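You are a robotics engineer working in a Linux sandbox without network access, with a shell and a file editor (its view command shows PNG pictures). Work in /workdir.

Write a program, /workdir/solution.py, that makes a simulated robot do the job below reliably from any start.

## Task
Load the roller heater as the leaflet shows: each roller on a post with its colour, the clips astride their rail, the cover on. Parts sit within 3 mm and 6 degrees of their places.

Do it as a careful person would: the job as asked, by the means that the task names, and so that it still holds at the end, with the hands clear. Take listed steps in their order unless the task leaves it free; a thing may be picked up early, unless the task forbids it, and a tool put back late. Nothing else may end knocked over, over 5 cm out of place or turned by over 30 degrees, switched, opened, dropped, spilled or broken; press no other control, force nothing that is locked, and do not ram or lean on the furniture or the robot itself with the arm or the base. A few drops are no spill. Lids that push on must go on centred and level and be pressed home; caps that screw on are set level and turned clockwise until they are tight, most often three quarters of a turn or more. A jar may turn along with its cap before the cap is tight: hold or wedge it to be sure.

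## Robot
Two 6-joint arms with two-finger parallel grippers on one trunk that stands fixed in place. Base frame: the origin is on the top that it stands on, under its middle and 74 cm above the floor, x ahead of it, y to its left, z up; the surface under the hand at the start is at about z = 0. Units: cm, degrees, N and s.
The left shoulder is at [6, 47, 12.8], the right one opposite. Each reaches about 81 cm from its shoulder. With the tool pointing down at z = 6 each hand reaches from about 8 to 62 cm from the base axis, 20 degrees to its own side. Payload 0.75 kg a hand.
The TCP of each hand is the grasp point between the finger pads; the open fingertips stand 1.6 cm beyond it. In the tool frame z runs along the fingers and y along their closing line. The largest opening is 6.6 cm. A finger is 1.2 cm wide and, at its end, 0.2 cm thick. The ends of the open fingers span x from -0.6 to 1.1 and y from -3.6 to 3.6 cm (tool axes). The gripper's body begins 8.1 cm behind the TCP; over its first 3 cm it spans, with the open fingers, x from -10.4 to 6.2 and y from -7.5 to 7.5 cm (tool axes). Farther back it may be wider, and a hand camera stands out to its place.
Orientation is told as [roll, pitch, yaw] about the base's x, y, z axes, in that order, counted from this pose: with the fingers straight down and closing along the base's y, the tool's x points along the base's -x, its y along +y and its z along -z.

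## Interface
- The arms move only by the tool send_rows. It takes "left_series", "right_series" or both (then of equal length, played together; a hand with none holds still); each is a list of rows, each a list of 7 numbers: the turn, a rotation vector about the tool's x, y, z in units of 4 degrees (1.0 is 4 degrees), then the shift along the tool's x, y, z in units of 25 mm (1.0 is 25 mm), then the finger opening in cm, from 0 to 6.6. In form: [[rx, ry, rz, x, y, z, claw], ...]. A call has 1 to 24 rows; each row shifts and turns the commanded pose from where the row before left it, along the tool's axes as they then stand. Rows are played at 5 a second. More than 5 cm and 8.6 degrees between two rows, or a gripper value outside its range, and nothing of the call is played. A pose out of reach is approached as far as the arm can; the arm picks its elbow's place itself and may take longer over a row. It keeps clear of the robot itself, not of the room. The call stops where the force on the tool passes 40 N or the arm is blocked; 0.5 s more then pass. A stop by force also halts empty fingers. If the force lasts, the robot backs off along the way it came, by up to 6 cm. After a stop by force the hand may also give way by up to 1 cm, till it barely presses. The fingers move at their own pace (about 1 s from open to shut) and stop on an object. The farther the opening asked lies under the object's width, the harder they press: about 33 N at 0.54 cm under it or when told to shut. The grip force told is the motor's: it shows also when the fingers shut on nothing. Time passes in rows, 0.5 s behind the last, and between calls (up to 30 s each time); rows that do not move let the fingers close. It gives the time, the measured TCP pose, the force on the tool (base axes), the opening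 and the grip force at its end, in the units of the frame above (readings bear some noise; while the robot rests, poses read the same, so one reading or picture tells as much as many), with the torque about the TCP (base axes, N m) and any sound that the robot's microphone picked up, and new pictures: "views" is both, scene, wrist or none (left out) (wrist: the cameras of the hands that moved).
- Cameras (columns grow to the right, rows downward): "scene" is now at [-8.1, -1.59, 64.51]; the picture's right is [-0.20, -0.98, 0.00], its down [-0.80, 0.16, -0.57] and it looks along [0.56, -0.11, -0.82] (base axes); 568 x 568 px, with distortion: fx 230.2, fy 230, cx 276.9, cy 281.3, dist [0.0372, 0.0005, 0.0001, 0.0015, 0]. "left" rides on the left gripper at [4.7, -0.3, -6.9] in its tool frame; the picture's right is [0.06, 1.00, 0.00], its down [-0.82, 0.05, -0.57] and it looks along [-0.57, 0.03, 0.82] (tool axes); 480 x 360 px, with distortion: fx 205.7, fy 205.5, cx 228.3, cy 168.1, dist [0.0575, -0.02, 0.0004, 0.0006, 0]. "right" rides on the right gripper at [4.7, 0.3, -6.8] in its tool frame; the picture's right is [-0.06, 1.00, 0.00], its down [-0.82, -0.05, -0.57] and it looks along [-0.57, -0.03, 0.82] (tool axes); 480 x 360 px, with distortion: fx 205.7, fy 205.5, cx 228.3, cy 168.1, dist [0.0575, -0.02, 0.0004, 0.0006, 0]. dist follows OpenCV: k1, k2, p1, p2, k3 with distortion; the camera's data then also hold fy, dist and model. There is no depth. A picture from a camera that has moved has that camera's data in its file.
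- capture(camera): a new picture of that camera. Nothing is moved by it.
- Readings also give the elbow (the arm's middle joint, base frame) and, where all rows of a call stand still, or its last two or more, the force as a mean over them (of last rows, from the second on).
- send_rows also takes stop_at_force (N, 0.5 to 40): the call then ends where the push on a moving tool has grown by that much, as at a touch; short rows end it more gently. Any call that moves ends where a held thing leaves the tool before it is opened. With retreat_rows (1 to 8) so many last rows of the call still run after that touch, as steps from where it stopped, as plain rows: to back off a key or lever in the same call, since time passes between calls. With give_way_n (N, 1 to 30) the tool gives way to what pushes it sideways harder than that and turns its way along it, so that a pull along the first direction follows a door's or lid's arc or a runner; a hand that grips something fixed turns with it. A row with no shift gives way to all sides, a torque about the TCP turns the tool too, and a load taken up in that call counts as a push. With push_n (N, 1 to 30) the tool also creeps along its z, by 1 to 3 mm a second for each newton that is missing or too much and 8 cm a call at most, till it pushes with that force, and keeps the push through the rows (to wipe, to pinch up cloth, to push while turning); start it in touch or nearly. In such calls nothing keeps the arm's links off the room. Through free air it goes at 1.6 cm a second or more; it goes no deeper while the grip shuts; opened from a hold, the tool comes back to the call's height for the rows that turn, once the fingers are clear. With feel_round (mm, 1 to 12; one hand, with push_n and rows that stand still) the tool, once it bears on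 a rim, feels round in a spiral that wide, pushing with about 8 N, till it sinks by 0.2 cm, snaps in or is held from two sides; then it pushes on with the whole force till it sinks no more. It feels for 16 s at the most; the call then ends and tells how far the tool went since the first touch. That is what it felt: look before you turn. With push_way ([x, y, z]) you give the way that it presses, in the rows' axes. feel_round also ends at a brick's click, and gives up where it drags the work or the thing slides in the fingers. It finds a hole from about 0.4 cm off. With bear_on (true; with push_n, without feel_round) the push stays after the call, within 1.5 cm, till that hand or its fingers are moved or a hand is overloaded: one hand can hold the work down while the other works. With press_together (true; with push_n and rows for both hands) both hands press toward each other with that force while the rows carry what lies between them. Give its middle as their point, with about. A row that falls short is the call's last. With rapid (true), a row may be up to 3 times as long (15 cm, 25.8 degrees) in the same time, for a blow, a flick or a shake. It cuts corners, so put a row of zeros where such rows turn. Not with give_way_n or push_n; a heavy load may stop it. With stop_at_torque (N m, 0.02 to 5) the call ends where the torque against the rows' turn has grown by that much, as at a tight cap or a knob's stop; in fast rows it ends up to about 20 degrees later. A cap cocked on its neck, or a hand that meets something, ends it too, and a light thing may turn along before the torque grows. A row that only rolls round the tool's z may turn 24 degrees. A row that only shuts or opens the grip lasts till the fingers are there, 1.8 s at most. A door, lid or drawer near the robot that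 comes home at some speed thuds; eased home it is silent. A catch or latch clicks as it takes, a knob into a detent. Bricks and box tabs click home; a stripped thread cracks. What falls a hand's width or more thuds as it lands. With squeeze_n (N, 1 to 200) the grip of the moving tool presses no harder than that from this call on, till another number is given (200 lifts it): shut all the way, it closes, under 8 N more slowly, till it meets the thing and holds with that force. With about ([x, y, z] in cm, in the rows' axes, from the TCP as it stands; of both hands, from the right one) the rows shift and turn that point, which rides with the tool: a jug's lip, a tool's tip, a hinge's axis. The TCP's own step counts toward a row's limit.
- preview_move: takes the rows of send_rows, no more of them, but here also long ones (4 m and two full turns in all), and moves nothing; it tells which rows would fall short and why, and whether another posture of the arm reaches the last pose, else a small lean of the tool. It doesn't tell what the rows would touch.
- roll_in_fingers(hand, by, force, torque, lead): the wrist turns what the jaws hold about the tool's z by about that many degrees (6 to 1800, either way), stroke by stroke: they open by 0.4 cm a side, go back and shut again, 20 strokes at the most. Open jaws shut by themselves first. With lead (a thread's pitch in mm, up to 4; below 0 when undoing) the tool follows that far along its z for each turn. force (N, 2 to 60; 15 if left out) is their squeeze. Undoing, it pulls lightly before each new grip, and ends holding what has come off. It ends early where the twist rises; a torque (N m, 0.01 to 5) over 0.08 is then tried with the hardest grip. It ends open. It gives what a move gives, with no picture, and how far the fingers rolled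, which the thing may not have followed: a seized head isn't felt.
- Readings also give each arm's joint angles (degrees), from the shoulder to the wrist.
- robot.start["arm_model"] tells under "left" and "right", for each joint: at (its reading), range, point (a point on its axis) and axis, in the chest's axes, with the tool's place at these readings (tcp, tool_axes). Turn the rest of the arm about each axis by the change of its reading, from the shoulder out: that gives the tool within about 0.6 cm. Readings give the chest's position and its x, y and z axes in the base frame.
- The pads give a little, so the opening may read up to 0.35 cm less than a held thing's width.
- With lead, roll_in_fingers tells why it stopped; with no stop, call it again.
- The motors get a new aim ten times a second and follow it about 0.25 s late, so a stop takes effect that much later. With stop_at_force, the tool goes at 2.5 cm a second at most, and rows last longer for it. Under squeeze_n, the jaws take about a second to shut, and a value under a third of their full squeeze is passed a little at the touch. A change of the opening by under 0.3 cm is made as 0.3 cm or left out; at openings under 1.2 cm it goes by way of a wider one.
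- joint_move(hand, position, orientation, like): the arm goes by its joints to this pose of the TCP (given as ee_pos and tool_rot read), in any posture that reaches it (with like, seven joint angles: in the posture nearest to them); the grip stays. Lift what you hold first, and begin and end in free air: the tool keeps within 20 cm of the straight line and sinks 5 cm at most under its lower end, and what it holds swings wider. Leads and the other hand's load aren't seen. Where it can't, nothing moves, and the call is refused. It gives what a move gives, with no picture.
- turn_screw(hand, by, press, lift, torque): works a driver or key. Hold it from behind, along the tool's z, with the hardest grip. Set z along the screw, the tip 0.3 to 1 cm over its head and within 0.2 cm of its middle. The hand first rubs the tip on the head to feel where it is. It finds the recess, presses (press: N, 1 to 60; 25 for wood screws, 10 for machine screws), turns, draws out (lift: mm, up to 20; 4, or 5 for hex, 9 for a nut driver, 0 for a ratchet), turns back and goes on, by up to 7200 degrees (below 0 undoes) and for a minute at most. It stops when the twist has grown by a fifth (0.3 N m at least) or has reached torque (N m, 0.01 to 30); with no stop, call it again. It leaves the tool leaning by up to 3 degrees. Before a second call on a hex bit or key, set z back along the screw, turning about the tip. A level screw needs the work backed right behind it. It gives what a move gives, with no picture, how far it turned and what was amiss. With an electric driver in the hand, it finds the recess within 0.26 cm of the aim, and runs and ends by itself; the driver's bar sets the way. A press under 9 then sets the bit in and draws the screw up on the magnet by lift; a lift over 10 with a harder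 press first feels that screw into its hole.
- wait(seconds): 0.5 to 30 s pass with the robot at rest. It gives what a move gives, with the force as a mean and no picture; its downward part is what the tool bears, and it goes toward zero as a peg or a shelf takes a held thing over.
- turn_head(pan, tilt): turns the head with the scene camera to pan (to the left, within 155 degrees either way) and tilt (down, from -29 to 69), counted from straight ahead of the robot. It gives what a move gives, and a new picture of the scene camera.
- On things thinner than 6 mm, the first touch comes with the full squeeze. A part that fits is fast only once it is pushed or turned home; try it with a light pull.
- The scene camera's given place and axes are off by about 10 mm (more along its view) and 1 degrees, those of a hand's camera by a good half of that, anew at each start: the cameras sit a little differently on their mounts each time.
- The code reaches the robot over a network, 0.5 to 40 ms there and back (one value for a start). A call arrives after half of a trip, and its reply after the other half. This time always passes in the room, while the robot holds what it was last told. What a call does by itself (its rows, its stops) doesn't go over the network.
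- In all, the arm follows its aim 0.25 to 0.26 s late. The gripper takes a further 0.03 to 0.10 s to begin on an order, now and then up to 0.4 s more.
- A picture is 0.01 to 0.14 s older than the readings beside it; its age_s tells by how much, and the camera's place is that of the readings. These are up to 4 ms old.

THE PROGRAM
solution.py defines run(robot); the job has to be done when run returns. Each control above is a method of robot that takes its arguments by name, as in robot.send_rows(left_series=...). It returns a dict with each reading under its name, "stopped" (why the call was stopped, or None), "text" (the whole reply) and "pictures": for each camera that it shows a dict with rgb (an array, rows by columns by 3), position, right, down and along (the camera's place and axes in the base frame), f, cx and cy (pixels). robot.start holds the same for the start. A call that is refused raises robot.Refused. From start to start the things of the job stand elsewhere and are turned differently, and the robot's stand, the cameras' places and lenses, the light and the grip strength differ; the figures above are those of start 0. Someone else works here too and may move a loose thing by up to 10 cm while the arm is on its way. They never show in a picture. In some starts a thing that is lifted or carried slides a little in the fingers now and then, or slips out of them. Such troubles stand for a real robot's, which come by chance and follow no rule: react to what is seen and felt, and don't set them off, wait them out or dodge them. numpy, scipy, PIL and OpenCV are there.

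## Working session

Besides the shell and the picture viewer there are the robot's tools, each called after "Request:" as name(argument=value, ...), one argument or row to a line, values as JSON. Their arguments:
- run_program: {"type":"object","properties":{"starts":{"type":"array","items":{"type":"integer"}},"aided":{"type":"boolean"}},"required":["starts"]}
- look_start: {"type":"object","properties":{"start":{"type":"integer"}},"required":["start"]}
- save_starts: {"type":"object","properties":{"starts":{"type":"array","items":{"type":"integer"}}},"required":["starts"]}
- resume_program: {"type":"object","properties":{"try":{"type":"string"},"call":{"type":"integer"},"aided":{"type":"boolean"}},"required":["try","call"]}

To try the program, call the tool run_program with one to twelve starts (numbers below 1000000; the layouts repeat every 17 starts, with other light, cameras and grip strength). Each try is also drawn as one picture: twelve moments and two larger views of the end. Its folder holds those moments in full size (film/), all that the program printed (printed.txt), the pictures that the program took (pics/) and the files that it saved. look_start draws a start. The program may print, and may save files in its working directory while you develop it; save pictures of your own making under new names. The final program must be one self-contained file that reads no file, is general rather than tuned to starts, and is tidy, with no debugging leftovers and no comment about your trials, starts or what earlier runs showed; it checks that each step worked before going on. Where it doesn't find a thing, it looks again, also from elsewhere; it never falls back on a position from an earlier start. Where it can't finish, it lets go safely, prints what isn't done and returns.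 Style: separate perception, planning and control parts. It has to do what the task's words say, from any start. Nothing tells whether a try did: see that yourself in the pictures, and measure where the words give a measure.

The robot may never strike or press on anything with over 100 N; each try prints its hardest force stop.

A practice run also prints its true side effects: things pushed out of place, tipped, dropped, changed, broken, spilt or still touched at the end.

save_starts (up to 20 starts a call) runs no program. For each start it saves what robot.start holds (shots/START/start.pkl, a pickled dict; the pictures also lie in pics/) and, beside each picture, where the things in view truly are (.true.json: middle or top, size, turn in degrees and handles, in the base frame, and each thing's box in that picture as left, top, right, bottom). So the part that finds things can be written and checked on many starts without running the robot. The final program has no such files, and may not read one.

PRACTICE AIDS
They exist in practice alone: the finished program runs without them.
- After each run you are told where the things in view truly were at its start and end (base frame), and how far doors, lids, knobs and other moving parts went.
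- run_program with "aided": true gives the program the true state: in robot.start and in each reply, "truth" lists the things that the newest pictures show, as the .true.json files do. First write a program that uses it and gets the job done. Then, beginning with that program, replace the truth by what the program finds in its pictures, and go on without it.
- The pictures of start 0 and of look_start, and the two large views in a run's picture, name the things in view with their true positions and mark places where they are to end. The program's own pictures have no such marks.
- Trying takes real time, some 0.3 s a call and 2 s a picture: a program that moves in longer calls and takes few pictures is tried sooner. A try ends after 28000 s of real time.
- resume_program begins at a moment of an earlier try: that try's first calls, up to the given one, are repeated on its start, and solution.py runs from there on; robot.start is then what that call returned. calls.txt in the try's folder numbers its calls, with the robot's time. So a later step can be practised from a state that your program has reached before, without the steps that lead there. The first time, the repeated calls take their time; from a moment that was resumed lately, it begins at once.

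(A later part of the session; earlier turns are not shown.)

```bash
cd /workdir && cat src/40_view.py src/45_search.py src/50_find.py
```

```text
# =============================================================================
# Perception
# =============================================================================

# Hue range and the saturation over which a colour fades in.
HUES = {PURPLE: (258, 314, 0.15, 0.4), PINK: (318, 368, 0.1, 0.3), GREEN: (135, 205, 0.15, 0.4),
        YELLOW: (28, 64, 0.42, 0.9), MAROON: (294, 366, 0.12, 0.35)}
TINTS = {PURPLE: (0.25, -0.8, 0.55), PINK: (0.65, -0.75, 0.1), GREEN: (-0.8, 0.45, 0.35)}  # away from grey


def ramp(value, low, high):
    return np.clip((value - low) / (high - low), 0, 1)


def likeness(rgb, stuff):
    """How much each pixel of a two-dimensional array looks like that stuff."""
    if stuff == CLEAR:
        return (rgb[..., 2] - rgb[..., 1]) / 25
    if stuff not in HUES:
        return np.log(rgb.mean(-1) + 10) * (-2 if stuff == DARK else 2)
    hue, saturation, value = np.moveaxis(cv2.cvtColor(rgb, cv2.COLOR_RGB2HSV), -1, 0)
    first, last, pale, full = HUES[stuff]
    inside = (last - first) / 2 - np.abs(wrap(hue - (first + last) / 2))
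    colourful = ramp(saturation * value, 4, 12) * ramp(saturation, 0.08, 0.2)
    if stuff == YELLOW:  # wood is as yellow only where it is paler
        saturation = saturation + 0.016 * (hue - 32)
    like = ramp(inside, -3, 5) * ramp(saturation, pale, full) * colourful
    return like - np.log(rgb[..., 1] / 150 + 0.1) if stuff == MAROON else like


class View:
    """An undistorted picture, the camera's pose, and how far that pose may be off."""

    def __init__(self, picture, camera, doubt):
        height, width = picture["rgb"].shape[:2]
        self.focal = np.array([picture["f"], picture.get("fy", picture["f"])], float)
        self.centre = np.array([picture["cx"], picture["cy"]], float)
        K = np.array([[self.focal[0], 0, self.centre[0]], [0, self.focal[1], self.centre[1]], [0, 0, 1]])
        u, v = cv2.initUndistortRectifyMap(K, np.array(picture.get("dist", [0.0] * 5), float), None, K,
                                           (width, height), cv2.CV_32FC1)
        self.rgb = cv2.remap(picture["rgb"].astype(np.float32), u, v, cv2.INTER_CUBIC,
                             borderMode=cv2.BORDER_REPLICATE).clip(0, 255)
        self.blind = ((u < 1) | (v < 1) | (u > width - 2) | (v > height - 2)).astype(np.float32)
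        self.camera, self.doubt, self.maps = camera, doubt, {}

    @property
    def eye(self):
        return self.camera[:3, 3]

    def project(self, points):
        seen = apply(inverse(self.camera), points)
        return seen[..., :2] / np.maximum(seen[..., 2:], 0.05) * self.focal + self.centre

    def unproject(self, pixels, height):
        """Where the rays through these pixels meet a level plane."""
        flat = (np.asarray(pixels, float) - self.centre) / self.focal
        rays = np.concatenate([flat, np.ones_like(flat[..., :1])], -1) @ self.camera[:3, :3].T
        return self.eye + rays * (height - self.eye[2]) / np.minimum(rays[..., 2:], -1e-3)

    def sample(self, image, pixels, outside=0.0):
        pixels = np.clip(pixels, -1e4, 1e4).astype(np.float32)
        return cv2.remap(image, pixels[..., 0], pixels[..., 1], cv2.INTER_LINEAR,
                         borderMode=cv2.BORDER_CONSTANT, borderValue=outside)

    def hidden(self, pixels):
        return self.sample(self.blind, pixels, outside=1.0) > 0.01

    def map_of(self, stuff):
        if stuff not in self.maps:
            self.maps[stuff] = likeness(cv2.GaussianBlur(self.rgb, (0, 0), 0.7), stuff)
        return self.maps[stuff]

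    def mask(self, outline, margin=3, convex=False):
        """Leave out what lies within this outline of points, or within their hull."""
        pixels = np.clip(self.project(outline), -3000, 3000).round().astype(np.int32)
        pixels = cv2.convexHull(pixels) if convex else pixels
        cv2.fillPoly(self.blind, [pixels], 1.0)
        cv2.polylines(self.blind, [pixels], True, 1.0, 2 * margin)

    def without(self, stuff, things):
        """A copy that leaves out where these things, given as (shape, pose), look like that stuff."""
        alike = [other for other in HUES if HUES[other][0] < HUES[stuff][1] and HUES[stuff][0] < HUES[other][1]]
        height, width = self.blind.shape
        through = self.unproject(np.stack(np.meshgrid(np.arange(1, width, 3), np.arange(1, height, 3)), -1), 0.0)
        shows = np.zeros(through.shape[:2], np.float32)
        for shape, place in things:
            seen = shape.cast(apply(inverse(place), self.eye), apply(inverse(place), through.reshape(-1, 3)))[1]
            shows[np.isin(seen, alike).reshape(shows.shape)] = 1
        view = copy.copy(self)
        view.blind = np.maximum(self.blind, cv2.resize(cv2.dilate(shows, np.ones((3, 3))), (width, height)))
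        return view

    def unveil(self, points):
        """Stretch the contrast so that these points, seen through the milky cover, span dark to white."""
        pixels = self.project(points)[None]
        colours = self.sample(self.rgb, pixels)[~self.hidden(pixels)]
        if len(colours) > 20:
            dark, white = np.percentile(colours, (5, 92), axis=0).astype(np.float32)
            self.rgb, self.maps = (55 + 160 * (self.rgb - dark) / np.maximum(white - dark, 30)).clip(0, 255), {}


class Fit:
    """A shape matched to the edges in a view, from a guessed pose and that guess's covariance."""

    PIXEL_NOISE = 0.8

    def __init__(self, view, shape, guess, doubt, reaches=(10, 6, 4, 2.5), others=()):
        self.view, self.shape, self.pose, self.others = view, shape, guess, others
        carry = adjoint(inverse(guess) @ view.camera)
        prior = np.linalg.inv(doubt + carry @ view.doubt @ carry.T)
        for reach in reaches:
            self.find_edges(reach)
            for _ in range(4):
                miss, slope = self.misses()
                weight = 1 / (1 + (4 * miss / reach) ** 2) / self.PIXEL_NOISE ** 2
                self.information = slope.T @ (slope * weight[:, None])
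                pull = slope.T @ (weight * miss) + prior @ to_twist(inverse(guess) @ self.pose)
                self.pose = self.pose @ from_twist(-np.linalg.solve(self.information + prior, pull))
        self.covariance = np.linalg.inv(self.information + prior)
        self.support = int((np.abs(self.misses()[0]) < 1.0).sum())
        self.share = self.support / max(self.expected, 1)

    def good(self, support, share):
        return self.support >= support and self.share >= share

    def visible_edges(self):
        """The edge points that should show, with their pixels and their outward directions there."""
        view, shape = self.view, self.shape
        eye = apply(inverse(self.pose), view.eye)
        points, normals, shows = shape.outline(eye)
        pixels = view.project(apply(self.pose, points))
        index = np.flatnonzero(shows & ~view.hidden(pixels[None])[0])
        points, normals, pixels = points[index], normals[index], pixels[index]
        distance = np.linalg.norm(points - eye, axis=1)
        step = normals * (2.0 * distance / view.focal[0])[:, None]
        inner, outer = shape.cast(eye, points - step)[1], shape.cast(eye, points + step)[1]
        keep = ((inner == shape.stuff[index]) | shape.edges_only) & shape.allowed[index, outer]
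        for other, place in self.others:
            into = inverse(place) @ self.pose
            for probe in (points - step, points + step):
                depth, stuff = other.cast(apply(into, eye), apply(into, probe))
                keep &= (depth > distance) & (stuff != shape.stuff[index])
        along = unit(view.project(apply(self.pose, points + 0.01 * shape.along[index])) - pixels)
        out = along[:, ::-1] * [1, -1]
        out *= np.sign(((view.project(apply(self.pose, points + 0.01 * normals)) - pixels) * out).sum(1))[:, None]
        return index[keep], pixels[keep], out[keep]

    def find_edges(self, reach):
        """Search across each visible edge for the step where its stuff ends."""
        index, pixels, out = self.visible_edges()
        self.expected, self.index, self.found, self.out = len(index), index, pixels, out
        if not len(index):
            return
        steps = np.arange(-reach - 2.5, reach + 2.51, 0.5)
        lines = pixels[:, None] + steps[:, None] * out[:, None]
        along = (out[:, ::-1] * [1, -1])[:, None]
        profile = sum(self.view.sample(self.view.rgb, lines + k * along) for k in (-1, 0, 1)) / 3
        profile = cv2.GaussianBlur(profile, (9, 1), 1.4)
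        cue = np.zeros(profile.shape[:2], np.float32)
        stuffs = self.shape.stuff[index]
        for stuff in np.unique(stuffs):
            cue[stuffs == stuff] = likeness(profile[stuffs == stuff], stuff)
        jump = np.linalg.norm(profile[:, 2:-4] - profile[:, 4:-2], axis=2)
        drop = ramp(cue[:, :-6] - cue[:, 6:], 0.03, 0.4)
        hidden = self.view.hidden(lines)
        drop[hidden[:, :-6] | hidden[:, 6:]] = 0
        before, here, after = jump[:, :-2], jump[:, 1:-1], jump[:, 2:]
        steps = steps[4:-4]
        strength = np.where((here >= before) & (here >= after), here * drop[:, 1:-1], 0)
        best = np.arange(len(index)), (np.sqrt(strength) * np.exp(-0.5 * (steps / reach) ** 2)).argmax(1)
        offset = steps[best[1]] + 0.25 * (before - after)[best] / np.minimum((before - 2 * here + after)[best], -1e-6)
        keep = strength[best] > np.where(stuffs == CLEAR, 1.2, 2.5)
        self.index, self.found, self.out = index[keep], (pixels + offset[:, None] * out)[keep], out[keep]

    def misses(self):
        """By how many pixels each edge is missed, and how that changes with a twist of the shape."""
        T = inverse(self.view.camera) @ self.pose
        points = self.shape.outline(inverse(T)[:3, 3])[0][self.index]
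        seen = apply(T, points)
        flat, scaled = seen[:, :2] / seen[:, 2:], self.out * self.view.focal
        miss = ((flat * self.view.focal + self.view.centre - self.found) * self.out).sum(1)
        pull = np.c_[scaled, -(scaled * flat).sum(1)] / seen[:, 2:] @ T[:3, :3]
        leeway = np.hypot(1, self.shape.slack[self.index] * self.view.focal[0] / seen[:, 2])
        return miss / leeway, np.c_[np.cross(points, pull), pull] / leeway[:, None]


def grid(radius, step):
    """Level shifts within a disc."""
    ticks = np.arange(-(radius // step), radius // step + 1) * step
    x, y = np.meshgrid(ticks, ticks)
    inside = np.hypot(x, y) <= radius + 1e-6
    return np.c_[x[inside], y[inside], 0 * x[inside]]


def match(view, shape, T, shifts, stuffs):
    """How well the shape's patches of these stuffs agree with the view, at each shift from T."""
    eye = apply(inverse(T), view.eye)
    toward = unit(shape.middle - eye)
    across = unit(np.cross(toward, [0.6, 0.8, 0.01]))
    ticks = np.linspace(-shape.radius, shape.radius, 25)
    through = shape.middle + np.stack(np.meshgrid(ticks, ticks), -1).reshape(-1, 2) @ [across, np.cross(toward, across)]
    depth, seen = shape.cast(eye, through)
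    points = np.where((seen != NOTHING)[:, None], eye + unit(through - eye) * depth[:, None], through)
    solid = ((seen != NOTHING) & (seen != CLEAR)).reshape(25, 25).astype(np.uint8)
    if not solid.any():
        return np.zeros(len(shifts))
    near = cv2.dilate(solid, np.ones((5, 5))).ravel() > 0
    points, seen = points[near], seen[near]
    pixels = view.project(apply(T, points) + shifts[:, None])
    open_to_view = ~view.hidden(pixels)
    weight = open_to_view / np.maximum(open_to_view.sum(1, keepdims=True), 1)
    score = 0
    for stuff in stuffs:
        value, wanted = view.sample(view.map_of(stuff), pixels), (seen == stuff).astype(float)
        mean, share = (weight * value).sum(1), weight @ wanted
        variances = ((weight * value ** 2).sum(1) - mean ** 2 + 0.005) * (share - share ** 2 + 0.002)
        score = score + ((weight * value) @ wanted - mean * share) / np.sqrt(variances)
    return score / len(stuffs) * np.sqrt(ramp(open_to_view.mean(1), 0.0, 0.6))


def best_shifts(view, shape, starts, shifts, stuffs, count):
    """The best few (score, pose), trying each of the starting poses at each of the shifts."""
    best = []
    for T in starts:
        score = match(view, shape, T, shifts, stuffs)
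        best.append((score.max(), shifted(T, shifts[score.argmax()])))
    return sorted(best, key=lambda entry: -entry[0])[:count]


def search(view, shape, starts, radius, step, stuffs, count=1):
    return best_shifts(view, shape, starts, grid(radius, step), stuffs, count)


def turned(T, angles):
    """The pose turned about the vertical through its origin, by each of the angles."""
    return [pose(turn(2, angle) @ T[:3, :3], T[:3, 3]) for angle in angles]


FOOT = 0.5  # about the height at which a loose part stands, on a tray or on the table


def spots(view, stuff, height, radius, ring=None, length=0.0, least=0.3, count=12):
    """Where at that height a disc or a bar of the stuff shows, with none of it in a ring round it."""
    step = 0.2
    x, y = np.meshgrid(np.arange(0, 66, step), np.arange(-70, 70, step))
    pixels = view.project(np.stack([x, y, np.full_like(x, height)], -1))
    value = view.sample(view.map_of(stuff), pixels) * ~view.hidden(pixels)
    offsets = np.stack(np.meshgrid(*2 * [np.arange(-30, 31) * step]), -1)
    yaws, scores = np.arange(0, 180, 15 if length else 180), []
    for yaw in yaws:
        along, across = np.moveaxis(np.abs(offsets @ turn(2, yaw)[:2, :2]), -1, 0)
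        distance = np.hypot(np.maximum(along - length / 2, 0), across)
        kernel = (distance <= radius) / (distance <= radius).sum()
        if ring:
            band = (distance >= ring[0]) & (distance <= ring[1])
            kernel = kernel - 1.3 * band / band.sum()
        scores.append(cv2.filter2D(value, -1, kernel))
    score, found = np.max(scores, 0), []
    while len(found) < count and score.max() > least:
        cell = np.unravel_index(score.argmax(), score.shape)
        found.append((x[cell], y[cell], yaws[np.argmax([each[cell] for each in scores])]))
        score[np.hypot(x - x[cell], y - y[cell]) < 1.8 + length] = 0
    return found


def fit_heater(view, loaded, guess, doubt=spread((0.05, 0.05, 0.3), (0.1, 0.1, 0.03)), reaches=(8, 5, 4, 3)):
    fit = Fit(view, heater_shape(loaded), guess, doubt, reaches)
    return fit if fit.good(20, 0.6) else None


def find_heater(view, loaded, near=None, radius=32.0, swing=180):
    """Search for the heater round a pose, or on the whole table."""
    shape, stuffs = heater_shape(loaded), (DARK, PURPLE, PINK, GREEN)
    starts = turned(upright(30, 0) if near is None else near, np.arange(-swing, swing, 10) + 5)
    rough = search(view, shape, starts, radius, min(2.0, radius / 5), stuffs, count=4)
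    fine = [search(view, shape, turned(T, (-6, -3, 0, 3, 6)), 2.0, 0.4, stuffs)[0] for _, T in rough]
    for score, T in sorted(fine, key=lambda entry: -entry[0])[:2]:
        fit = fit_heater(view, loaded, T, spread((0.05, 0.05, 3), (1, 1, 0.03)), (12, 9, 6, 4, 3, 2.5))
        if score > 0.2 and fit and fit.support >= 70:
            return fit
    return None


def part_doubt(kind, shift, tilt, swing):
    return spread((tilt, tilt, 0.001 if kind.round else swing), shift)


def scored_fit(view, kind, guess, doubt, reaches, others):
    fit = Fit(view, kind.shape, guess, doubt, reaches, others)
    fit.score = match(view, kind.shape, fit.pose, np.zeros((1, 3)), [kind.stuff])[0]
    return fit


def fit_part(view, kind, guess, shift=0.3, tilt=0.3, swing=3.0, reaches=(6, 4, 3, 2.5), others=()):
    """Fit a part that should be within about that shift, tilt and turn of the guess."""
    fit = scored_fit(view, kind, guess, part_doubt(kind, shift, tilt, swing), reaches, others)
    return fit if fit.good(25, 0.4) and fit.score > 0.4 else None


def best_of(fits):
    return max(filter(None, fits), key=lambda fit: fit.score + fit.share, default=None)


def find_part(view, kind, guess, radius, swing=0, others=()):
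    """Search for a part within a radius and a turn of the guess."""
    step = 4 if kind is COVER else 12
    starts = [guess] if kind.round else turned(guess, np.arange(-(swing // step), swing // step + 1) * step)
    rough = search(view, kind.shape, starts, radius, max(0.15, radius / 12), [kind.stuff], count=3)
    tilt = 0.3 if tilt_of(guess) < 1 else 3
    return best_of(fit_part(view, kind, T, tilt=tilt, swing=6, others=others) for score, T in rough if score > 0.35)


def find_seated(view, kind, seat, others):
    """A part on its seat, or some way up its post or rail."""
    play = 0.25 if kind is COVER else 0.1
    return best_of(fit_part(view, kind, shifted(seat, rise * Z), (play, play, 0.3), 0.6 * kind.lean, 2, others=others)
                   for rise in np.arange(0, kind.entry + 0.3, 0.5))


def find_held(view, kind, tool, grasp, others):
    """A part between the fingers, which may have slid or swivelled there."""
    def fit_at(T):
        return fit_part(view, kind, T, 0.25, 2.5, 2.5, (8, 6, 4, 3, 2.5), others)

    fit = fit_at(tool @ inverse(grasp.tool))
    if fit and fit.score > 0.55 and fit.share > 0.6 and not grasp.makeshift:
        return fit
    slides = grid(1.5, 0.25)[:, :2] @ tool[:3, [0, 2]].T
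    swivelled = [tool @ turned_about(inverse(grasp.tool), turn(1, angle), grasp.pinch) for angle in range(-48, 49, 6)]
    return best_of([fit, *(fit_at(T) for _, T in best_shifts(view, kind.shape, swivelled, slides, [kind.stuff], 6))])


def handle_spots(view, foot):
    return spots(view, MAROON, foot + COVER_TOP + 1.3, 0.7, (2.2, 3.0), 5.6, 0.5, 3)


def find_standing(view, kind):
    """The poses of all parts of a kind that stand on the table or on a tray, and how doubtful each is."""
    if kind.round:
        size, radius, swing = kind.blocks[0, 2], 0.4, 0
        places = spots(view, kind.stuff, FOOT + ROLLER_HEIGHT, 0.42 * size, (0.62 * size, 0.92 * size), least=0.2)
    elif kind is CLIP:
        places, radius, swing = spots(view, YELLOW, FOOT + 2.2, 1.1, least=0.5), 1.0, 90
    else:
        places, radius, swing = handle_spots(view, FOOT), 1.5, 12
    found = []
    for x, y, yaw in places:
        fit = find_part(view, kind, upright(x, y, FOOT, yaw), radius, swing)
        if fit and fit.score > 0.55 and fit.share > 0.5 and -1.6 < fit.pose[2, 3] - FOOT < 1.0:
            middle = apply(fit.pose, kind.shape.middle)
            x, y, _ = view.unproject(view.project(middle), FOOT + kind.shape.middle[2])
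            found.append((upright(x, y, FOOT, yaw_of(fit.pose)), np.trace(fit.covariance[3:, 3:])))
    return found


def find_stains(view, kind, floor):
    """Points at which a part may lie, any way up, on a floor of that height."""
    height = floor + kind.shows_at
    places = handle_spots(view, floor) if kind is COVER else spots(view, kind.stuff, height, 0.7, least=0.55)
    return [np.array([x, y, height]) for x, y, _ in places]


def top_evidence(view, kind, place):
    """How plainly a roller shows a tinted disc, not a dark bore, within the white rim where this pose has its top."""
    evidence, ring = 0.0, kind.blocks[0, 2] * np.array([turn(2, angle)[:, 0] for angle in range(0, 360, 20)])
    for height, out in ((0, -1), (ROLLER_HEIGHT, 1)):
        pixels = view.project(apply(place, np.array([0.2 * ring, 0.75 * ring]) + height * Z))
        middle, rim = np.log(np.median(view.sample(view.rgb, pixels), 1) + 5)
        tinted = ramp((middle - rim) @ TINTS[kind.stuff], 0.08, 0.15)
        hollow = (1 - tinted) * ramp((rim - middle).mean(), 0.5, 0.9)
        facing = out * place[:3, 2] @ unit(view.eye - apply(place, height * Z))
        evidence += out * (tinted - hollow) * ramp(facing, 0.12, 0.4) * (1 - view.hidden(pixels).mean())
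    return evidence


def right_way_up(views, kind, place, needed):
    """The pose, turned end over end if it is a roller's and the views give that much evidence for it."""
    if kind.round and sum(top_evidence(view, kind, place) for view in views) < -needed:
        return place @ pose(turn(0, 180), ROLLER_HEIGHT * Z)
    return place


def triangulate(views, stuff, near):
    """The middle of the patch of that stuff that the views share round a point."""
    points = near + grid(4.0, 0.25) + np.arange(max(0.8 - near[2], -6), 8, 0.25)[:, None, None] * Z
    votes = np.zeros(points.shape[:2])
    for view in views:
        patches = np.where(view.blind > 0, 0.3, view.map_of(stuff)).astype(np.float32)
        votes = votes + view.sample(cv2.GaussianBlur(patches, (0, 0), 4), view.project(points))
    return points[votes >= 0.9 * votes.max()].mean(0) if votes.max() > 0.45 * len(views) else None


def attitudes(kind):
    """Rotations that cover all ways that a part may lie."""
    count = np.arange(160 if kind.round else 110)
    tilts = np.degrees(np.arccos(1 - 2 * count / count[-1]))
    return [turn(2, 137.5 * k) @ turn(1, tilt) @ turn(2, spin) for k, tilt in zip(count, tilts)
            for spin in range(0, 180, 180 if kind.round else 20) if kind.rests or tilt < 50]


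def fit_jointly(views, kind, guess, others):
    """Fit a part to several views at once. Returns how well it agrees with them, and its pose."""
    carry = adjoint(pose(p=kind.shape.middle))
    loose = carry @ part_doubt(kind, 0.4, 6, 6) @ carry.T
    for reach in (8, 8, 6, 5, 4, 3):
        fits = [Fit(view, kind.shape, guess, loose, [reach], others) for view in views]
        weights = [np.linalg.inv(fit.covariance + spread(0.3, 0.08)) for fit in fits]
        pull = sum(weight @ to_twist(inverse(guess) @ fit.pose) for weight, fit in zip(weights, fits))
        guess = guess @ from_twist(np.linalg.solve(sum(weights), pull))
    fits = [scored_fit(view, kind, guess, spread(0.3, 0.05), [3], others) for view in views]
    return np.average([fit.score + fit.share for fit in fits], weights=[fit.expected + 1 for fit in fits]) / 2, guess


def find_fallen(views, kind, near, others):
    """The pose of a part that lies any way round a point, from several views, or None."""
    middle = triangulate(views, kind.stuff, near)
    if middle is None:
        return None
    guesses, shifts = [pose(R, middle - R @ kind.shape.middle) for R in attitudes(kind)], grid(0.6, 0.3)
    guesses.sort(key=lambda T: -sum(match(view, kind.shape, T, shifts, [kind.stuff]).max() for view in views))
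    for _ in range(2):
        agreement, place = max((fit_jointly(views, kind, T, others) for T in guesses[:16]), key=lambda entry: entry[0])
        guesses = [turned_about(place, place[:3, :3] @ R @ place[:3, :3].T, apply(place, kind.shape.middle))
                   for R in (turn(0, 0), turn(0, 180), turn(2, 90))]
    sunk = max(-kind.span(place)[0], 0)
    return shifted(right_way_up(views, kind, place, 0), sunk * Z) if agreement > 0.6 and sunk < 1.5 else None


def looks_like_wood(view, points):
    pixels = view.project(points)
    hue, saturation, value = np.moveaxis(cv2.cvtColor(view.sample(view.rgb, pixels), cv2.COLOR_RGB2HSV), -1, 0)
    return (hue > 15) & (hue < 50) & (saturation > 0.27) & (value > 60) & ~view.hidden(pixels)
```

```bash
cd /workdir && ls tries | tail -20; cat dev/t.sh dev/tx.sh; dev/t.sh 018_start47 545 600 | cut -c1-170
```

```text
#!/bin/bash
# t.sh run from to
awk -v a=${2:-0} -v b=${3:-99999} '$1>=a && $1<=b' /workdir/runs/$1/trace.txt | sed 's/  */ /g; s/ sd \[.*//; s/-0\.0\([] ]\)/0\1/g; s/ 0\.\([0-9]\)/ .\1/g; s/\[0\./[./g; s/-0\./-./g' | cut -c1-150
#!/bin/bash
# tx.sh run [grep -E pattern]: compact experiment trace
sed 's/  */ /g; s/ sd \[.*//; s/-0\.0\([] ]\)/0\1/g; s/ 0\.\([0-9]\)/ .\1/g; s/\[0\./[./g; s/-0\./-./g' /workdir/runs/$1/trace.txt | grep -E "${2:-.}" | cut -c1-200
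 545 go r [23.55 5.08 5.62] miss [-.1 -.2 -.1] [.00 -.01 -.17] b0.3 st [0 1.6 .4 .2 .7] F [-2 -9 10] w 1.62
 546 go r [23.55 5.09 5.61] miss [.0 .2 -.2] [.00 -.01 -.15] b0.3 st [.0 1.6 .6 0 .4] F [1 4 17] w 1.62
 547 go r [23.56 5.10 5.61] miss [-.1 .2 0] [-.00 -.02 -.15] b0.3 st [0 1.6 .8 .2 .2] F [2 5 17] w 1.62
 548 go r [23.56 5.09 5.61] miss [-.1 0 .0] [-.01 -.02 -.15] b0.3 st [-.1 1.7 .9 .2 .2] F [0 4 18] w 1.62
 549 go r [23.55 5.10 5.14] miss [-.1 -.2 .1] [.01 -.03 .31] b0.3 st [0 1.8 1.0 .2 .2] F [3 12 16] w 1.62
 549 pressed to 26 N, left -.31 miss [.01 -.03] load 11
 550 go r [23.57 5.12 5.03] miss [-.1 -.2 .1] [-.01 -.05 -.24] b0.3 st [.0 1.7 .7 .0 .6] F [-1 0 17] w 1.62
 551 go r [23.57 5.12 5.02] miss [0 -.1 0] [-.02 -.05 -.34] b0.3 st [.1 1.6 1.1 -.1 .2] F [1 7 23] w 1.62
 552 go r [23.56 5.14 5.02] miss [-.3 .1 -.1] [-.01 -.06 -.34] b0.3 st [.1 1.6 1.5 -.1 -.2] F [4 16 27] w 1.62
 552 pressed to 18 N, left .71 miss [-.01 -.06] load 22
 553 go r [23.76 5.36 9.25] miss [-.2 .1 -.1] [-.02 .02 .01] b0.3 st F [-3 -5 -4] w 1.62
 554 fingers 2.3200000000000003 -> 2.33
 555 go r [23.76 5.41 14.72] miss [-.4 .0 -.3] [-.07 -.08 -.22] b0.3 st F [-7 -23 -7] w 2.33
 555 CHECK_SEATED
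 556 fit heater 60/71 s0.00 at [33.13 .67 .11] yaw 147.0 tilt .1 d [-.1 .0 .1][-.04 -.04 .11]
 556 fit clip 69/90 s0.64 at [23.59 4.93 5.20] yaw -33.0 tilt 3.0 d [-1.8 -2.4 0][.07 -.11 .09]
 556 SITS 12 [-1.8 -2.4 0][.07 -.11 .09]
 556 PLAN ('right', 'clip', '[33.1 -21.9 2.4]', 'grasp', 23, 'pitch 15', 'slot', None, '[14.0 -8.0 .0]', 'tilt 0', 'cost 8.8')
 556 PICK
 557 go r [30.13 -21.91 15.40] miss [-.7 .8 .1] [-.28 -.16 -.36] b0.0 st F [6 10 3] w 4.12
 558 find clip 123/147 s0.93 at [33.25 -21.80 .43] yaw 3.6 tilt .1 d [.0 .1 .0][.12 .05 -.07]
 559 go r [33.38 -21.79 15.33] miss [-.6 .8 .3] [-.12 -.01 -.37] b0.0 st F [-7 -8 -3] w 4.12
 560 go r [33.43 -21.98 10.80] miss [-.4 .5 .1] [-.17 .17 -.43] b0.3 st F [1 2 6] w 4.12
 561 go r [33.43 -21.88 8.35] miss [.2 -.1 .5] [-.18 .08 -.02] b0.9 st F [3 1 6] w 4.12
 562 go r [33.34 -21.77 7.16] miss [-.1 .3 .4] [-.08 -.04 .07] b0.7 st F [1 1 6] w 4.12
 563 go r [33.30 -21.78 6.43] miss [.0 .2 .1] [-.04 -.03 .04] b0.6 st F [1 1 5] w 4.12
 564 go r [33.28 -21.85 5.80] miss [.1 .2 .0] [-.03 .04 .01] b0.5 st F [1 2 6] w 4.12
 565 find clip 104/104 s0.95 at [33.18 -21.75 .50] yaw 3.5 tilt .1 d [-.1 .1 -.1][-.07 .06 .07]
 566 go r [33.19 -21.73 4.51] miss [0 -.2 -.1] [-.00 -.02 -.13] b0.5 st F [1 3 5] w 4.12
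 567 go r [33.18 -21.71 3.89] miss [-.2 -.3 .2] [.00 -.03 -.08] b0.6 st F [1 1 6] w 4.12
 568 go r [33.29 -21.75 3.04] miss [.0 .1 -.1] [-.10 .00 .15] b0.6 st F [2 2 5] w 4.12
 569 go r [33.22 -21.81 2.80] miss [.1 .1 -.1] [-.04 .06 -.05] b0.4 st F [2 3 6] w 4.12
 570 fingers .0 -> 2.34
 571 go r [33.33 -21.48 13.90] miss [-.5 .7 -.4] [-.15 -.27 -.40] b0.0 st F [1 1 -8] w 2.34
 571 PLAN ('right', 'clip', 'held', 'grasp', 0, 'pitch 15', 'slot', None, '[14.0 -8.0 .0]', 'tilt 0', 'cost 7.4')
 571 PUT_DOWN
 572 go r [14.23 -7.74 13.87] miss [-.7 .6 .4] [-.23 -.26 -.37] b0.0 st F [-0 -10 -2] w 2.34
 573 held clip 70/72 s0.91 at [14.73 -7.02 14.32] yaw 44.4 tilt 41.7 d [.2 -40.7 -.2][.92 .00 .41]
 573 SETBACK the clip has shifted in the hand
 573 PRINT the clip has shifted in the hand
 573 RECOVER
 574 fingers .0 -> 2.34
 574 PLAN ('right', 'clip', 'held', 'grasp', 0, 'pitch 26', 'slot', None, '[42.0 -56.0 .0]', 'tilt 0', 'cost 7.7')
 574 PUT_DOWN
 575 STOPPED stopped in row 22 (right hand): the force on the tool passed its limit at 40 N (the readings are from after the stop); the commanded pose
 575 SETBACK the right arm stopped short: stopped in row 22 (right hand): the force on the tool passed its limit at 40 N (the readings are from after 
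 575 PRINT the right arm stopped short: stopped in row 22 (right hand): the force on the tool passed its limit at 40 N (the readings are from after th
 575 RECOVER
 576 fingers .0 -> 2.34
 576 PLAN ('right', 'clip', 'held', 'grasp', 0, 'pitch 26', 'slot', None, '[14.0 -10.0 .0]', 'tilt 0', 'cost 7.7')
 576 PUT_DOWN
 577 go r [14.22 -10.00 12.84] miss [.5 2.8 -.1] [-.22 .00 .66] b0.0 st F [2 4 4] w 2.34
 578 held clip 77/87 s0.94 at [13.89 -10.11 12.47] yaw .2 tilt 6.3 d [-1.6 8.8 .2][-.32 -.06 -.28]
 578 SETBACK the clip has shifted in the hand
 578 PRINT the clip has shifted in the hand
 578 RECOVER
 579 fingers .0 -> 2.34
 580 go r [13.73 -10.40 12.75] miss [.7 2.3 -.7] [-.06 .34 .92] b0.0 st F [-1 0 -8] w 2.34
 581 go r [13.71 -10.09 13.69] miss [0 .9 -.3] [-.03 .03 -.01] b0.3 st F [-2 -2 -6] w 2.34
 581 PLAN ('right', 'clip', 'held', 'grasp', 0, 'pitch 17', 'slot', None, '[18.0 -12.0 .0]', 'tilt 0', 'cost 7.3')
 581 PUT_DOWN
 582 go r [17.87 -12.34 12.67] miss [.9 2.1 -.2] [.13 .34 .83] b0.0 st F [2 14 2] w 2.34
 583 held clip 61/71 s0.67 at [18.24 -12.76 13.27] yaw 134.8 tilt 32.3 d [.3 30.0 -.3][-.56 .01 .59]
 583 SETBACK the clip has shifted in the hand
 583 PRINT the clip has shifted in the hand
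 583 RECOVER
 584 fingers .0 -> 2.34
 585 go r [18.20 -12.65 13.53] miss [1.0 1.9 -1.0] [.19 .25 .64] b0 st F [0 -2 -8] w 2.34
 586 go r [18.45 -12.51 13.91] miss [.4 .6 -.6] [-.05 .11 .26] b-.1 st F [-1 -1 -7] w 2.34
 586 PLAN ('right', 'clip', 'held', 'grasp', 0, 'pitch 13', 'slot', None, '[44.0 -56.0 .0]', 'tilt 0', 'cost 7.4')
 586 PUT_DOWN
 588 go r [44.46 -56.15 14.47] miss [1.3 2.3 -.5] [-.46 .15 -.97] b0.0 st F [15 -0 2] w 2.34
 589 held clip 63/72 s0.92 at [44.47 -56.11 14.43] yaw -43.8 tilt 1.9 d [.5 1.0 .7][-.02 .01 -.03]
 590 go r [44.64 -56.27 8.19] miss [.8 2.0 -.3] [-.64 .27 -1.09] b0.0 st F [2 -1 5] w 2.34
 591 go r [44.14 -56.09 4.52] miss [.4 .3 -.3] [-.14 .09 -.23] b0.9 st F [2 -0 5] w 2.34
 592 go r [44.05 -56.16 2.64] miss [.4 -.1 .2] [-.05 .16 -.00] b1.1 st F [3 -0 6] w 2.34
 593 go r [44.03 -56.15 1.79] miss [.4 .3 -.2] [-.03 .15 .00] b0.9 st F [2 1 5] w 2.34
 594 go r [43.99 -56.15 1.06] miss [.4 .1 -.1] [.01 .15 .03] b1.0 st F [3 0 6] w 2.34
 595 go r [43.96 -56.04 .59] miss [-.1 -.3 -.1] [.04 .04 .01] b1.0 st F [-0 1 4] w 2.34
 596 go r [44.08 -56.05 .13] miss [-.1 -.1 -.1] [-.08 .05 -.24] b1.0 st F [3 1 7] w 2.34
 597 go r [44.41 -56.15 .07] miss [.3 1.0 -.2] [-.41 .15 -.64] b1.0 st [.1 .1 .3 -.2 -.4] F [5 0 20] w 2.34
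 597 pressed to 3 N, left .67 miss [-.41 .15] load 15
 598 go r [44.46 -56.17 3.42] miss [-.1 .4 -.1] [-.12 .06 -.03] b0.8 st F [-0 1 -3] w 2.34
 599 fingers 4.14 -> 4.14
 600 go r [45.05 -56.03 15.11] miss [.0 1.9 -.5] [-.58 -.18 -.61] b0.5 st F [1 -0 -8] w 4.14
 600 PLAN ('right', 'clip', '[44.5 -56.2 2.0]', 'grasp', 1, 'pitch 8', 'slot', 13, '[10.4 4.5 5.0]', 'tilt 0', 'cost 1.1')
 600 PICKls: cannot access 'tries': No such file or directory
```

```bash
cd /workdir && dev/t.sh 018_start48 600 660 | cut -c1-170; dev/t.sh 018_start47 635 690 | cut -c1-170
```

```text
 600 go r [42.73 1.28 5.27] miss [-.3 .3 -.1] [-.10 .02 -.35] b-.3 st [.2 1.4 -.1 -.1 .3] F [-2 -7 15] w 1.65
 601 go r [42.71 1.27 5.26] miss [-.2 .2 -.1] [-.08 .03 -.34] b-.3 st [.2 1.7 -.1 -.2 .5] F [-3 -8 16] w 1.65
 602 go r [42.70 1.30 5.07] miss [-.2 .2 .1] [-.06 -.00 -.16] b-.3 st [.2 1.9 .1 -.2 .5] F [-9 -14 12] w 1.65
 603 go r [42.73 1.31 4.94] miss [-.3 .3 .2] [-.10 -.01 -.22] b-.3 st [.2 2.0 .2 -.3 .7] F [14 13 25] w 1.65
 604 go r [42.72 1.31 4.94] miss [-.3 .3 .0] [-.09 -.01 -.35] b-.3 st [.1 2.3 .1 -.3 1.0] F [-10 -14 14] w 1.67
 605 go r [42.69 1.30 4.93] miss [-.2 .2 -.1] [-.05 -.01 -.34] b-.3 st [.1 2.5 .2 -.4 1.1] F [-3 -6 18] w 1.67
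 606 go r [42.70 1.31 4.93] miss [-.3 .2 0] [-.06 -.01 -.35] b-.3 st [.1 2.7 .5 -.4 .9] F [18 17 31] w 1.65
 606 pressed to 26 N, left .73 miss [-.06 -.01] load 26
 607 go r [42.67 1.43 9.24] miss [.0 .1 .0] [.01 .01 -.03] b-.7 st F [4 6 0] w 1.67
 608 fingers 2.37 -> 2.37
 609 go r [42.69 1.84 14.57] miss [.1 0 -.3] [.01 -.20 -.07] b-1.0 st F [-1 -0 -7] w 2.37
 609 CHECK_SEATED
 610 fit heater 54/60 s0.00 at [32.10 -2.92 .13] yaw -2.5 tilt .1 d [-.1 0 -.2][.04 -.13 .13]
 610 fit clip 106/129 s0.82 at [42.68 1.16 5.25] yaw -2.4 tilt .9 d [1.0 .1 .1][.00 .02 .13]
 610 SITS 13 [1.0 .1 .1][.00 .02 .13]
 610 PLAN ('right', 'clip', '[32.1 -21.5 2.4]', 'grasp', 24, 'pitch 25', 'slot', None, '[12.0 -10.0 .0]', 'tilt 0', 'cost 10.8')
 610 PICK
 611 go r [27.18 -23.44 16.08] miss [-1.5 .9 -.6] [-.17 -.73 -1.07] b0.0 st F [6 8 3] w 4.06
 612 find clip 159/187 s0.92 at [32.28 -21.31 .35] yaw 28.3 tilt .2 d [.1 .1 .3][.27 .06 -.15]
 613 go r [32.23 -20.69 15.93] miss [-1.3 1.0 -.7] [.05 -.62 -1.08] b0.0 st F [-8 -6 -3] w 4.06
 614 go r [32.56 -20.57 11.63] miss [-1.1 .7 -.4] [-.28 -.74 -1.04] b0.3 st F [-0 2 7] w 4.06
 615 go r [32.39 -21.09 8.88] miss [-.4 .5 -.3] [-.10 -.21 -.23] b0.5 st F [0 2 6] w 4.06
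 616 go r [32.33 -21.28 7.45] miss [-.1 -.1 -.2] [-.04 -.03 -.04] b0.7 st F [0 2 6] w 4.06
 617 go r [32.19 -21.24 6.77] miss [-.1 -.2 .2] [.10 -.07 -.01] b0.7 st F [2 1 6] w 4.06
 618 go r [32.22 -21.30 6.03] miss [-.1 0 -.1] [.06 -.01 .04] b0.7 st F [0 2 6] w 4.06
 619 find clip 113/140 s0.89 at [32.22 -21.33 .51] yaw 29.8 tilt .8 d [.8 .2 1.5][-.07 .02 .16]
 620 go r [32.20 -21.34 4.56] miss [.2 .0 -.4] [.04 -.01 -.08] b0.7 st F [1 3 7] w 4.06
 621 go r [32.20 -21.38 3.77] miss [-.1 -.1 0] [.04 .03 .08] b0.8 st F [1 1 7] w 4.06
 622 go r [32.21 -21.33 3.11] miss [.1 -.1 -.3] [.02 -.02 -.04] b0.8 st F [0 2 6] w 4.06
 623 go r [32.21 -21.32 2.70] miss [.1 -.1 -.2] [.02 -.02 .05] b0.8 st F [1 2 6] w 4.06
 624 fingers .0 -> 2.34
 625 go r [32.47 -20.92 14.46] miss [-1.3 .7 .0] [-.24 -.43 -.95] b0.0 st F [-0 2 -8] w 2.34
 625 PLAN ('right', 'clip', 'held', 'grasp', 0, 'pitch 25', 'slot', None, '[12.0 -10.0 .0]', 'tilt 0', 'cost 8.8')
 625 PUT_DOWN
 626 go r [12.08 -9.43 14.66] miss [-1.6 1.1 -.1] [-.08 -.57 -1.16] b0.0 st F [-0 -2 3] w 2.34
 627 held clip 56/70 s0.88 at [11.95 -8.61 15.00] yaw 92.1 tilt 35.6 d [-.3 -33.9 .6][.75 .00 .31]
 627 SETBACK the clip has shifted in the hand
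 627 PRINT the clip has shifted in the hand
 627 RECOVER
 628 fingers .0 -> 2.34
 628 PLAN ('right', 'clip', 'held', 'grasp', 0, 'pitch 9', 'slot', None, '[38.0 -56.0 .0]', 'tilt 0', 'cost 8.2')
 628 PUT_DOWN
 630 STOPPED stopped in row 2 (right hand): the force on the tool passed its limit at 40 N (the readings are from after the stop); the commanded pose 
 630 SETBACK the right arm stopped short: stopped in row 2 (right hand): the force on the tool passed its limit at 40 N (the readings are from after t
 630 PRINT the right arm stopped short: stopped in row 2 (right hand): the force on the tool passed its limit at 40 N (the readings are from after the
 630 RECOVER
 631 fingers .0 -> 2.34
 631 PLAN ('right', 'clip', 'held', 'grasp', 0, 'pitch 9', 'slot', None, '[38.0 -56.0 .0]', 'tilt 0', 'cost 8.2')
 631 PUT_DOWN
 632 go r [38.22 -56.16 13.90] miss [.6 1.2 .1] [-.22 .16 -.40] b0.0 st F [1 -1 4] w 2.34
 633 held clip 78/85 s0.88 at [37.71 -56.68 14.09] yaw 43.8 tilt 35.8 d [.2 36.2 -.3][-.71 -.00 .21]
 633 SETBACK the clip has shifted in the hand
 633 PRINT the clip has shifted in the hand
 633 RECOVER
 634 fingers .0 -> 2.34
 634 PLAN ('right', 'clip', 'held', 'grasp', 0, 'pitch 27', 'slot', None, '[42.0 -56.0 .0]', 'tilt 0', 'cost 9.0')
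 634 PUT_DOWN
 635 STOPPED stopped in row 6 (right hand): the arm was blocked (hand on something outside); the commanded pose is now the measured one
 635 SETBACK the right arm stopped short: stopped in row 6 (right hand): the arm was blocked (hand on something outside); the commanded pose is now th
 635 PRINT the right arm stopped short: stopped in row 6 (right hand): the arm was blocked (hand on something outside); the commanded pose is now the 
 635 RECOVER
 636 fingers .0 -> 2.34
 636 PLAN ('right', 'clip', 'held', 'grasp', 0, 'pitch 27', 'slot', None, '[12.0 -6.0 .0]', 'tilt 0', 'cost 9.0')
 636 PUT_DOWN
 637 go r [12.12 -5.95 13.93] miss [-.1 .3 .1] [-.12 -.05 -.43] b0.0 st F [-0 13 2] w 2.34
 638 held clip 71/83 s0.87 at [12.02 -6.00 14.01] yaw 44.1 tilt .2 d [-.3 .2 -.8][-.08 -.02 .07]
 639 go r [11.94 -5.85 7.20] miss [-.3 .2 .2] [.06 -.15 -.29] b0.0 st F [-1 2 6] w 2.34
 640 go r [12.01 -6.07 4.00] miss [-.1 .2 .1] [-.01 .07 -.16] b0.1 st F [-1 2 6] w 2.34
 641 go r [12.01 -6.01 2.33] miss [.2 .1 .0] [-.01 .01 .08] b0.4 st F [-1 3 5] w 2.34
 642 go r [12.04 -6.04 1.62] miss [.2 .2 .0] [-.04 .04 .00] b0.2 st F [-2 2 6] w 2.34
 643 go r [12.02 -6.01 .97] miss [-.2 -.3 -.1] [-.02 .01 -.04] b0.1 st F [-2 3 6] w 2.34
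 644 go r [11.94 -6.04 .51] miss [.2 -.3 -.2] [.06 .04 .09] b0.3 st F [0 2 6] w 2.34
 645 go r [12.01 -5.91 -.07] miss [-.1 .2 .1] [-.01 -.09 -.12] b0.3 st F [-0 3 7] w 2.34
 646 go r [12.04 -5.69 -.08] miss [-.8 .5 -.5] [-.04 -.31 -.52] b0.3 st [-.1 .0 .1 .2 -.1] F [-2 0 13] w 2.34
 646 pressed to 3 N, left .52 miss [-.04 -.31] load 7
 647 go r [11.84 -5.99 3.22] miss [.0 .2 .1] [-.08 .00 -.02] b0.2 st F [1 -1 -4] w 2.34
 648 fingers 4.14 -> 4.14
 649 go r [12.14 -5.38 14.95] miss [-.4 .0 .2] [-.00 -.19 -.45] b0.1 st F [1 -1 -9] w 4.14
 649 PLAN ('right', 'clip', '[12.1 -5.7 1.9]', 'grasp', 2, 'pitch 16', 'slot', 12, '[10.4 1.5 5.0]', 'tilt 0', 'cost 2.2')
 649 PICK
 650 go r [14.73 -7.88 16.20] miss [-.2 1.1 .3] [-.16 -.26 -.42] b0.0 st F [-2 1 3] w 3.44
 651 find clip 120/143 s0.85 at [12.02 -5.77 -.12] yaw 46.7 tilt .2 d [0 .2 1.3][-.10 .03 -.06]
 652 go r [12.25 -5.62 16.03] miss [-.2 .8 .1] [-.22 -.14 -.31] b0.0 st F [-2 -12 -3] w 3.44
 653 go r [12.28 -5.49 11.21] miss [-.3 .8 .1] [-.26 -.27 -.41] b0.0 st F [0 2 6] w 3.44
 654 go r [12.02 -5.77 8.77] miss [.2 .2 .1] [.00 .00 -.14] b0.0 st F [1 2 6] w 3.44
 655 go r [12.07 -5.80 7.51] miss [.1 .2 .0] [-.04 .04 .02] b0.1 st F [1 3 6] w 3.44
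 656 go r [12.09 -5.74 6.81] miss [-.1 -.2 -.1] [-.07 -.02 -.00] b0.1 st F [-0 3 6] w 3.44
 657 go r [12.17 -5.81 6.08] miss [-.3 .1 .2] [-.14 .04 .03] b0.0 st F [2 2 4] w 3.44
 658 find clip 112/138 s0.88 at [12.05 -5.75 -.08] yaw 45.7 tilt .1 d [.1 .1 -1.0][.02 -.01 .04]
 659 go r [12.09 -5.80 5.05] miss [.1 -.2 .4] [-.03 .04 -.01] b0.2 st F [1 3 5] w 3.44
 660 go r [12.07 -5.75 4.30] miss [-.1 -.2 .0] [-.02 -.01 .05] b0.2 st F [1 3 5] w 3.44
 635 fingers 2.29 -> 2.29
 636 go r [21.98 2.39 13.77] miss [0 -.1 -.2] [.08 .36 .73] b0.3 st F [-1 -2 -8] w 2.29
 637 go r [22.15 2.64 14.90] miss [-.1 .7 .1] [-.09 .11 -.40] b0.4 st F [-2 -10 -3] w 2.29
 637 CHECK_SEATED
 638 fit heater 111/118 s0.00 at [33.13 .74 .08] yaw 147.2 tilt .1 d [-.1 0 -.1][-.03 .01 .08]
 638 fit clip 66/86 s0.67 at [21.98 2.54 5.31] yaw -32.4 tilt 1.9 d [.2 -1.9 .4][.05 -.02 .23]
 638 SITS 13 [.2 -1.9 .4][.05 -.02 .23]
 638 PLAN ('right', 'cover', '[43.3 -32.8 9.6]', 'grasp', 2, 'pitch 16', 'slot', 14, '[.0 .0 4.3]', 'tilt 0', 'cost 4.7')
 638 PICK
 639 go r [43.33 -34.54 15.78] miss [1.5 2.6 -.3] [-.05 .20 -.65] b0.0 st F [14 3 2] w 3.29
 640 find cover 147/224 s0.65 at [43.09 -32.85 .47] yaw 89.5 tilt .5 d [.2 .4 .1][-.04 .22 -.03]
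 641 go r [43.09 -33.08 15.70] miss [1.1 2.3 -.3] [.03 .30 -.59] b0.0 st F [-11 -4 -2] w 3.29
 642 go r [43.29 -32.89 14.28] miss [.9 1.6 -.3] [-.16 .12 -.18] b0.8 st F [2 0 5] w 3.29
 643 go r [43.27 -32.80 13.34] miss [.1 .4 .1] [-.14 .02 .13] b1.4 st F [1 1 6] w 3.29
 644 go r [43.15 -32.83 12.56] miss [.1 .2 0] [-.03 .05 .08] b1.3 st F [-1 0 4] w 3.29
 645 find cover 138/210 s0.71 at [43.16 -32.86 .50] yaw 89.6 tilt .5 d [0 .5 .1][-.08 -.04 .02]
 646 go r [43.15 -32.86 11.33] miss [-.1 .0 .2] [.01 .08 -.03] b1.3 st F [2 0 5] w 3.29
 647 go r [43.27 -32.67 10.70] miss [.0 -.2 .0] [-.11 -.11 -.07] b1.4 st F [2 1 5] w 3.29
 648 go r [43.19 -32.75 9.95] miss [.2 0 -.3] [-.03 -.03 .05] b1.2 st F [3 1 4] w 3.29
 649 fingers .0 -> 1.56
 650 go r [43.25 -33.33 13.82] miss [1.2 1.4 -.3] [-.10 .55 -.29] b0.1 st F [1 -0 -11] w 1.56
 650 PLAN ('right', 'cover', 'held', 'grasp', 0, 'pitch 16', 'slot', 14, '[.0 .0 4.3]', 'tilt 0', 'cost 4.3')
 650 SEAT
 651 go r [33.10 .44 12.79] miss [1.3 2.1 -.2] [.01 .32 .71] b0.0 st F [-14 -22 -14] w 1.56
 652 held cover 116/156 s0.89 at [33.21 .53 12.75] yaw 147.1 tilt 6.9 d [-.4 .4 -.5][-.05 -.07 -.06]
 652 fit heater 71/96 s0.00 at [33.06 .73 .02] yaw 147.2 tilt .1 d [.0 -.1 -.1][.02 .06 .02]
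 653 go r [32.92 .59 8.76] miss [.9 1.5 -.5] [.15 .13 .62] b1.1 st F [-15 -24 -13] w 1.56
 654 go r [33.04 .59 6.87] miss [.5 .2 -.3] [.02 .14 .72] b2.8 st F [-15 -24 -10] w 1.56
 655 go r [32.71 .68 4.12] miss [.4 -1.3 .8] [.35 .04 2.05] b3.4 st F [5 8 16] w 1.57
 656 held cover 94/111 s0.94 at [32.96 .76 4.21] yaw 147.0 tilt .2 d [-1.3 1.0 .7][-.16 -.20 .10]
 656 fit heater 37/39 s0.00 at [33.03 .74 -.02] yaw 147.2 tilt .0 d [.0 .0 .0][.02 .00 -.02]
 656 pressed to 7 N, left -.18 miss [.07 -.02] load 0
 656 pressed to 26 N, left -.43 miss [.07 -.02] load 0
 657 STOPPED stopped in row 1 (right hand): the force on the tool passed its limit at 40 N (the readings are from after the stop); the commanded pose 
 657 SETBACK the right arm stopped short: stopped in row 1 (right hand): the force on the tool passed its limit at 40 N (the readings are from after t
 657 PRINT the right arm stopped short: stopped in row 1 (right hand): the force on the tool passed its limit at 40 N (the readings are from after the
 657 RECOVER
 658 fingers .0 -> 1.56
 659 fingers 2.26 -> 2.26
 660 go r [32.89 .78 19.51] miss [-2.1 1.7 .5] [-.10 .03 -2.42] b0.0 st F [-7 -8 -8] w 2.26
 660 CHECK_SEATED
 661 fit cover 131/136 s0.95 at [33.14 .62 4.23] yaw 147.1 tilt .3 d [-.3 .2 -.1][-.15 .04 -.07]
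 661 SITS 14 [-.3 .2 -.1][-.15 .04 -.07]
 661 RECOVER
 661 PARK
 662 go r [23.66 -44.99 26.38] miss [-1.4 1.1 .1] [.34 -.01 -.38] b0.0 st F [8 2 5] w 2.26
 662 END t 792.9 cpu 34
```

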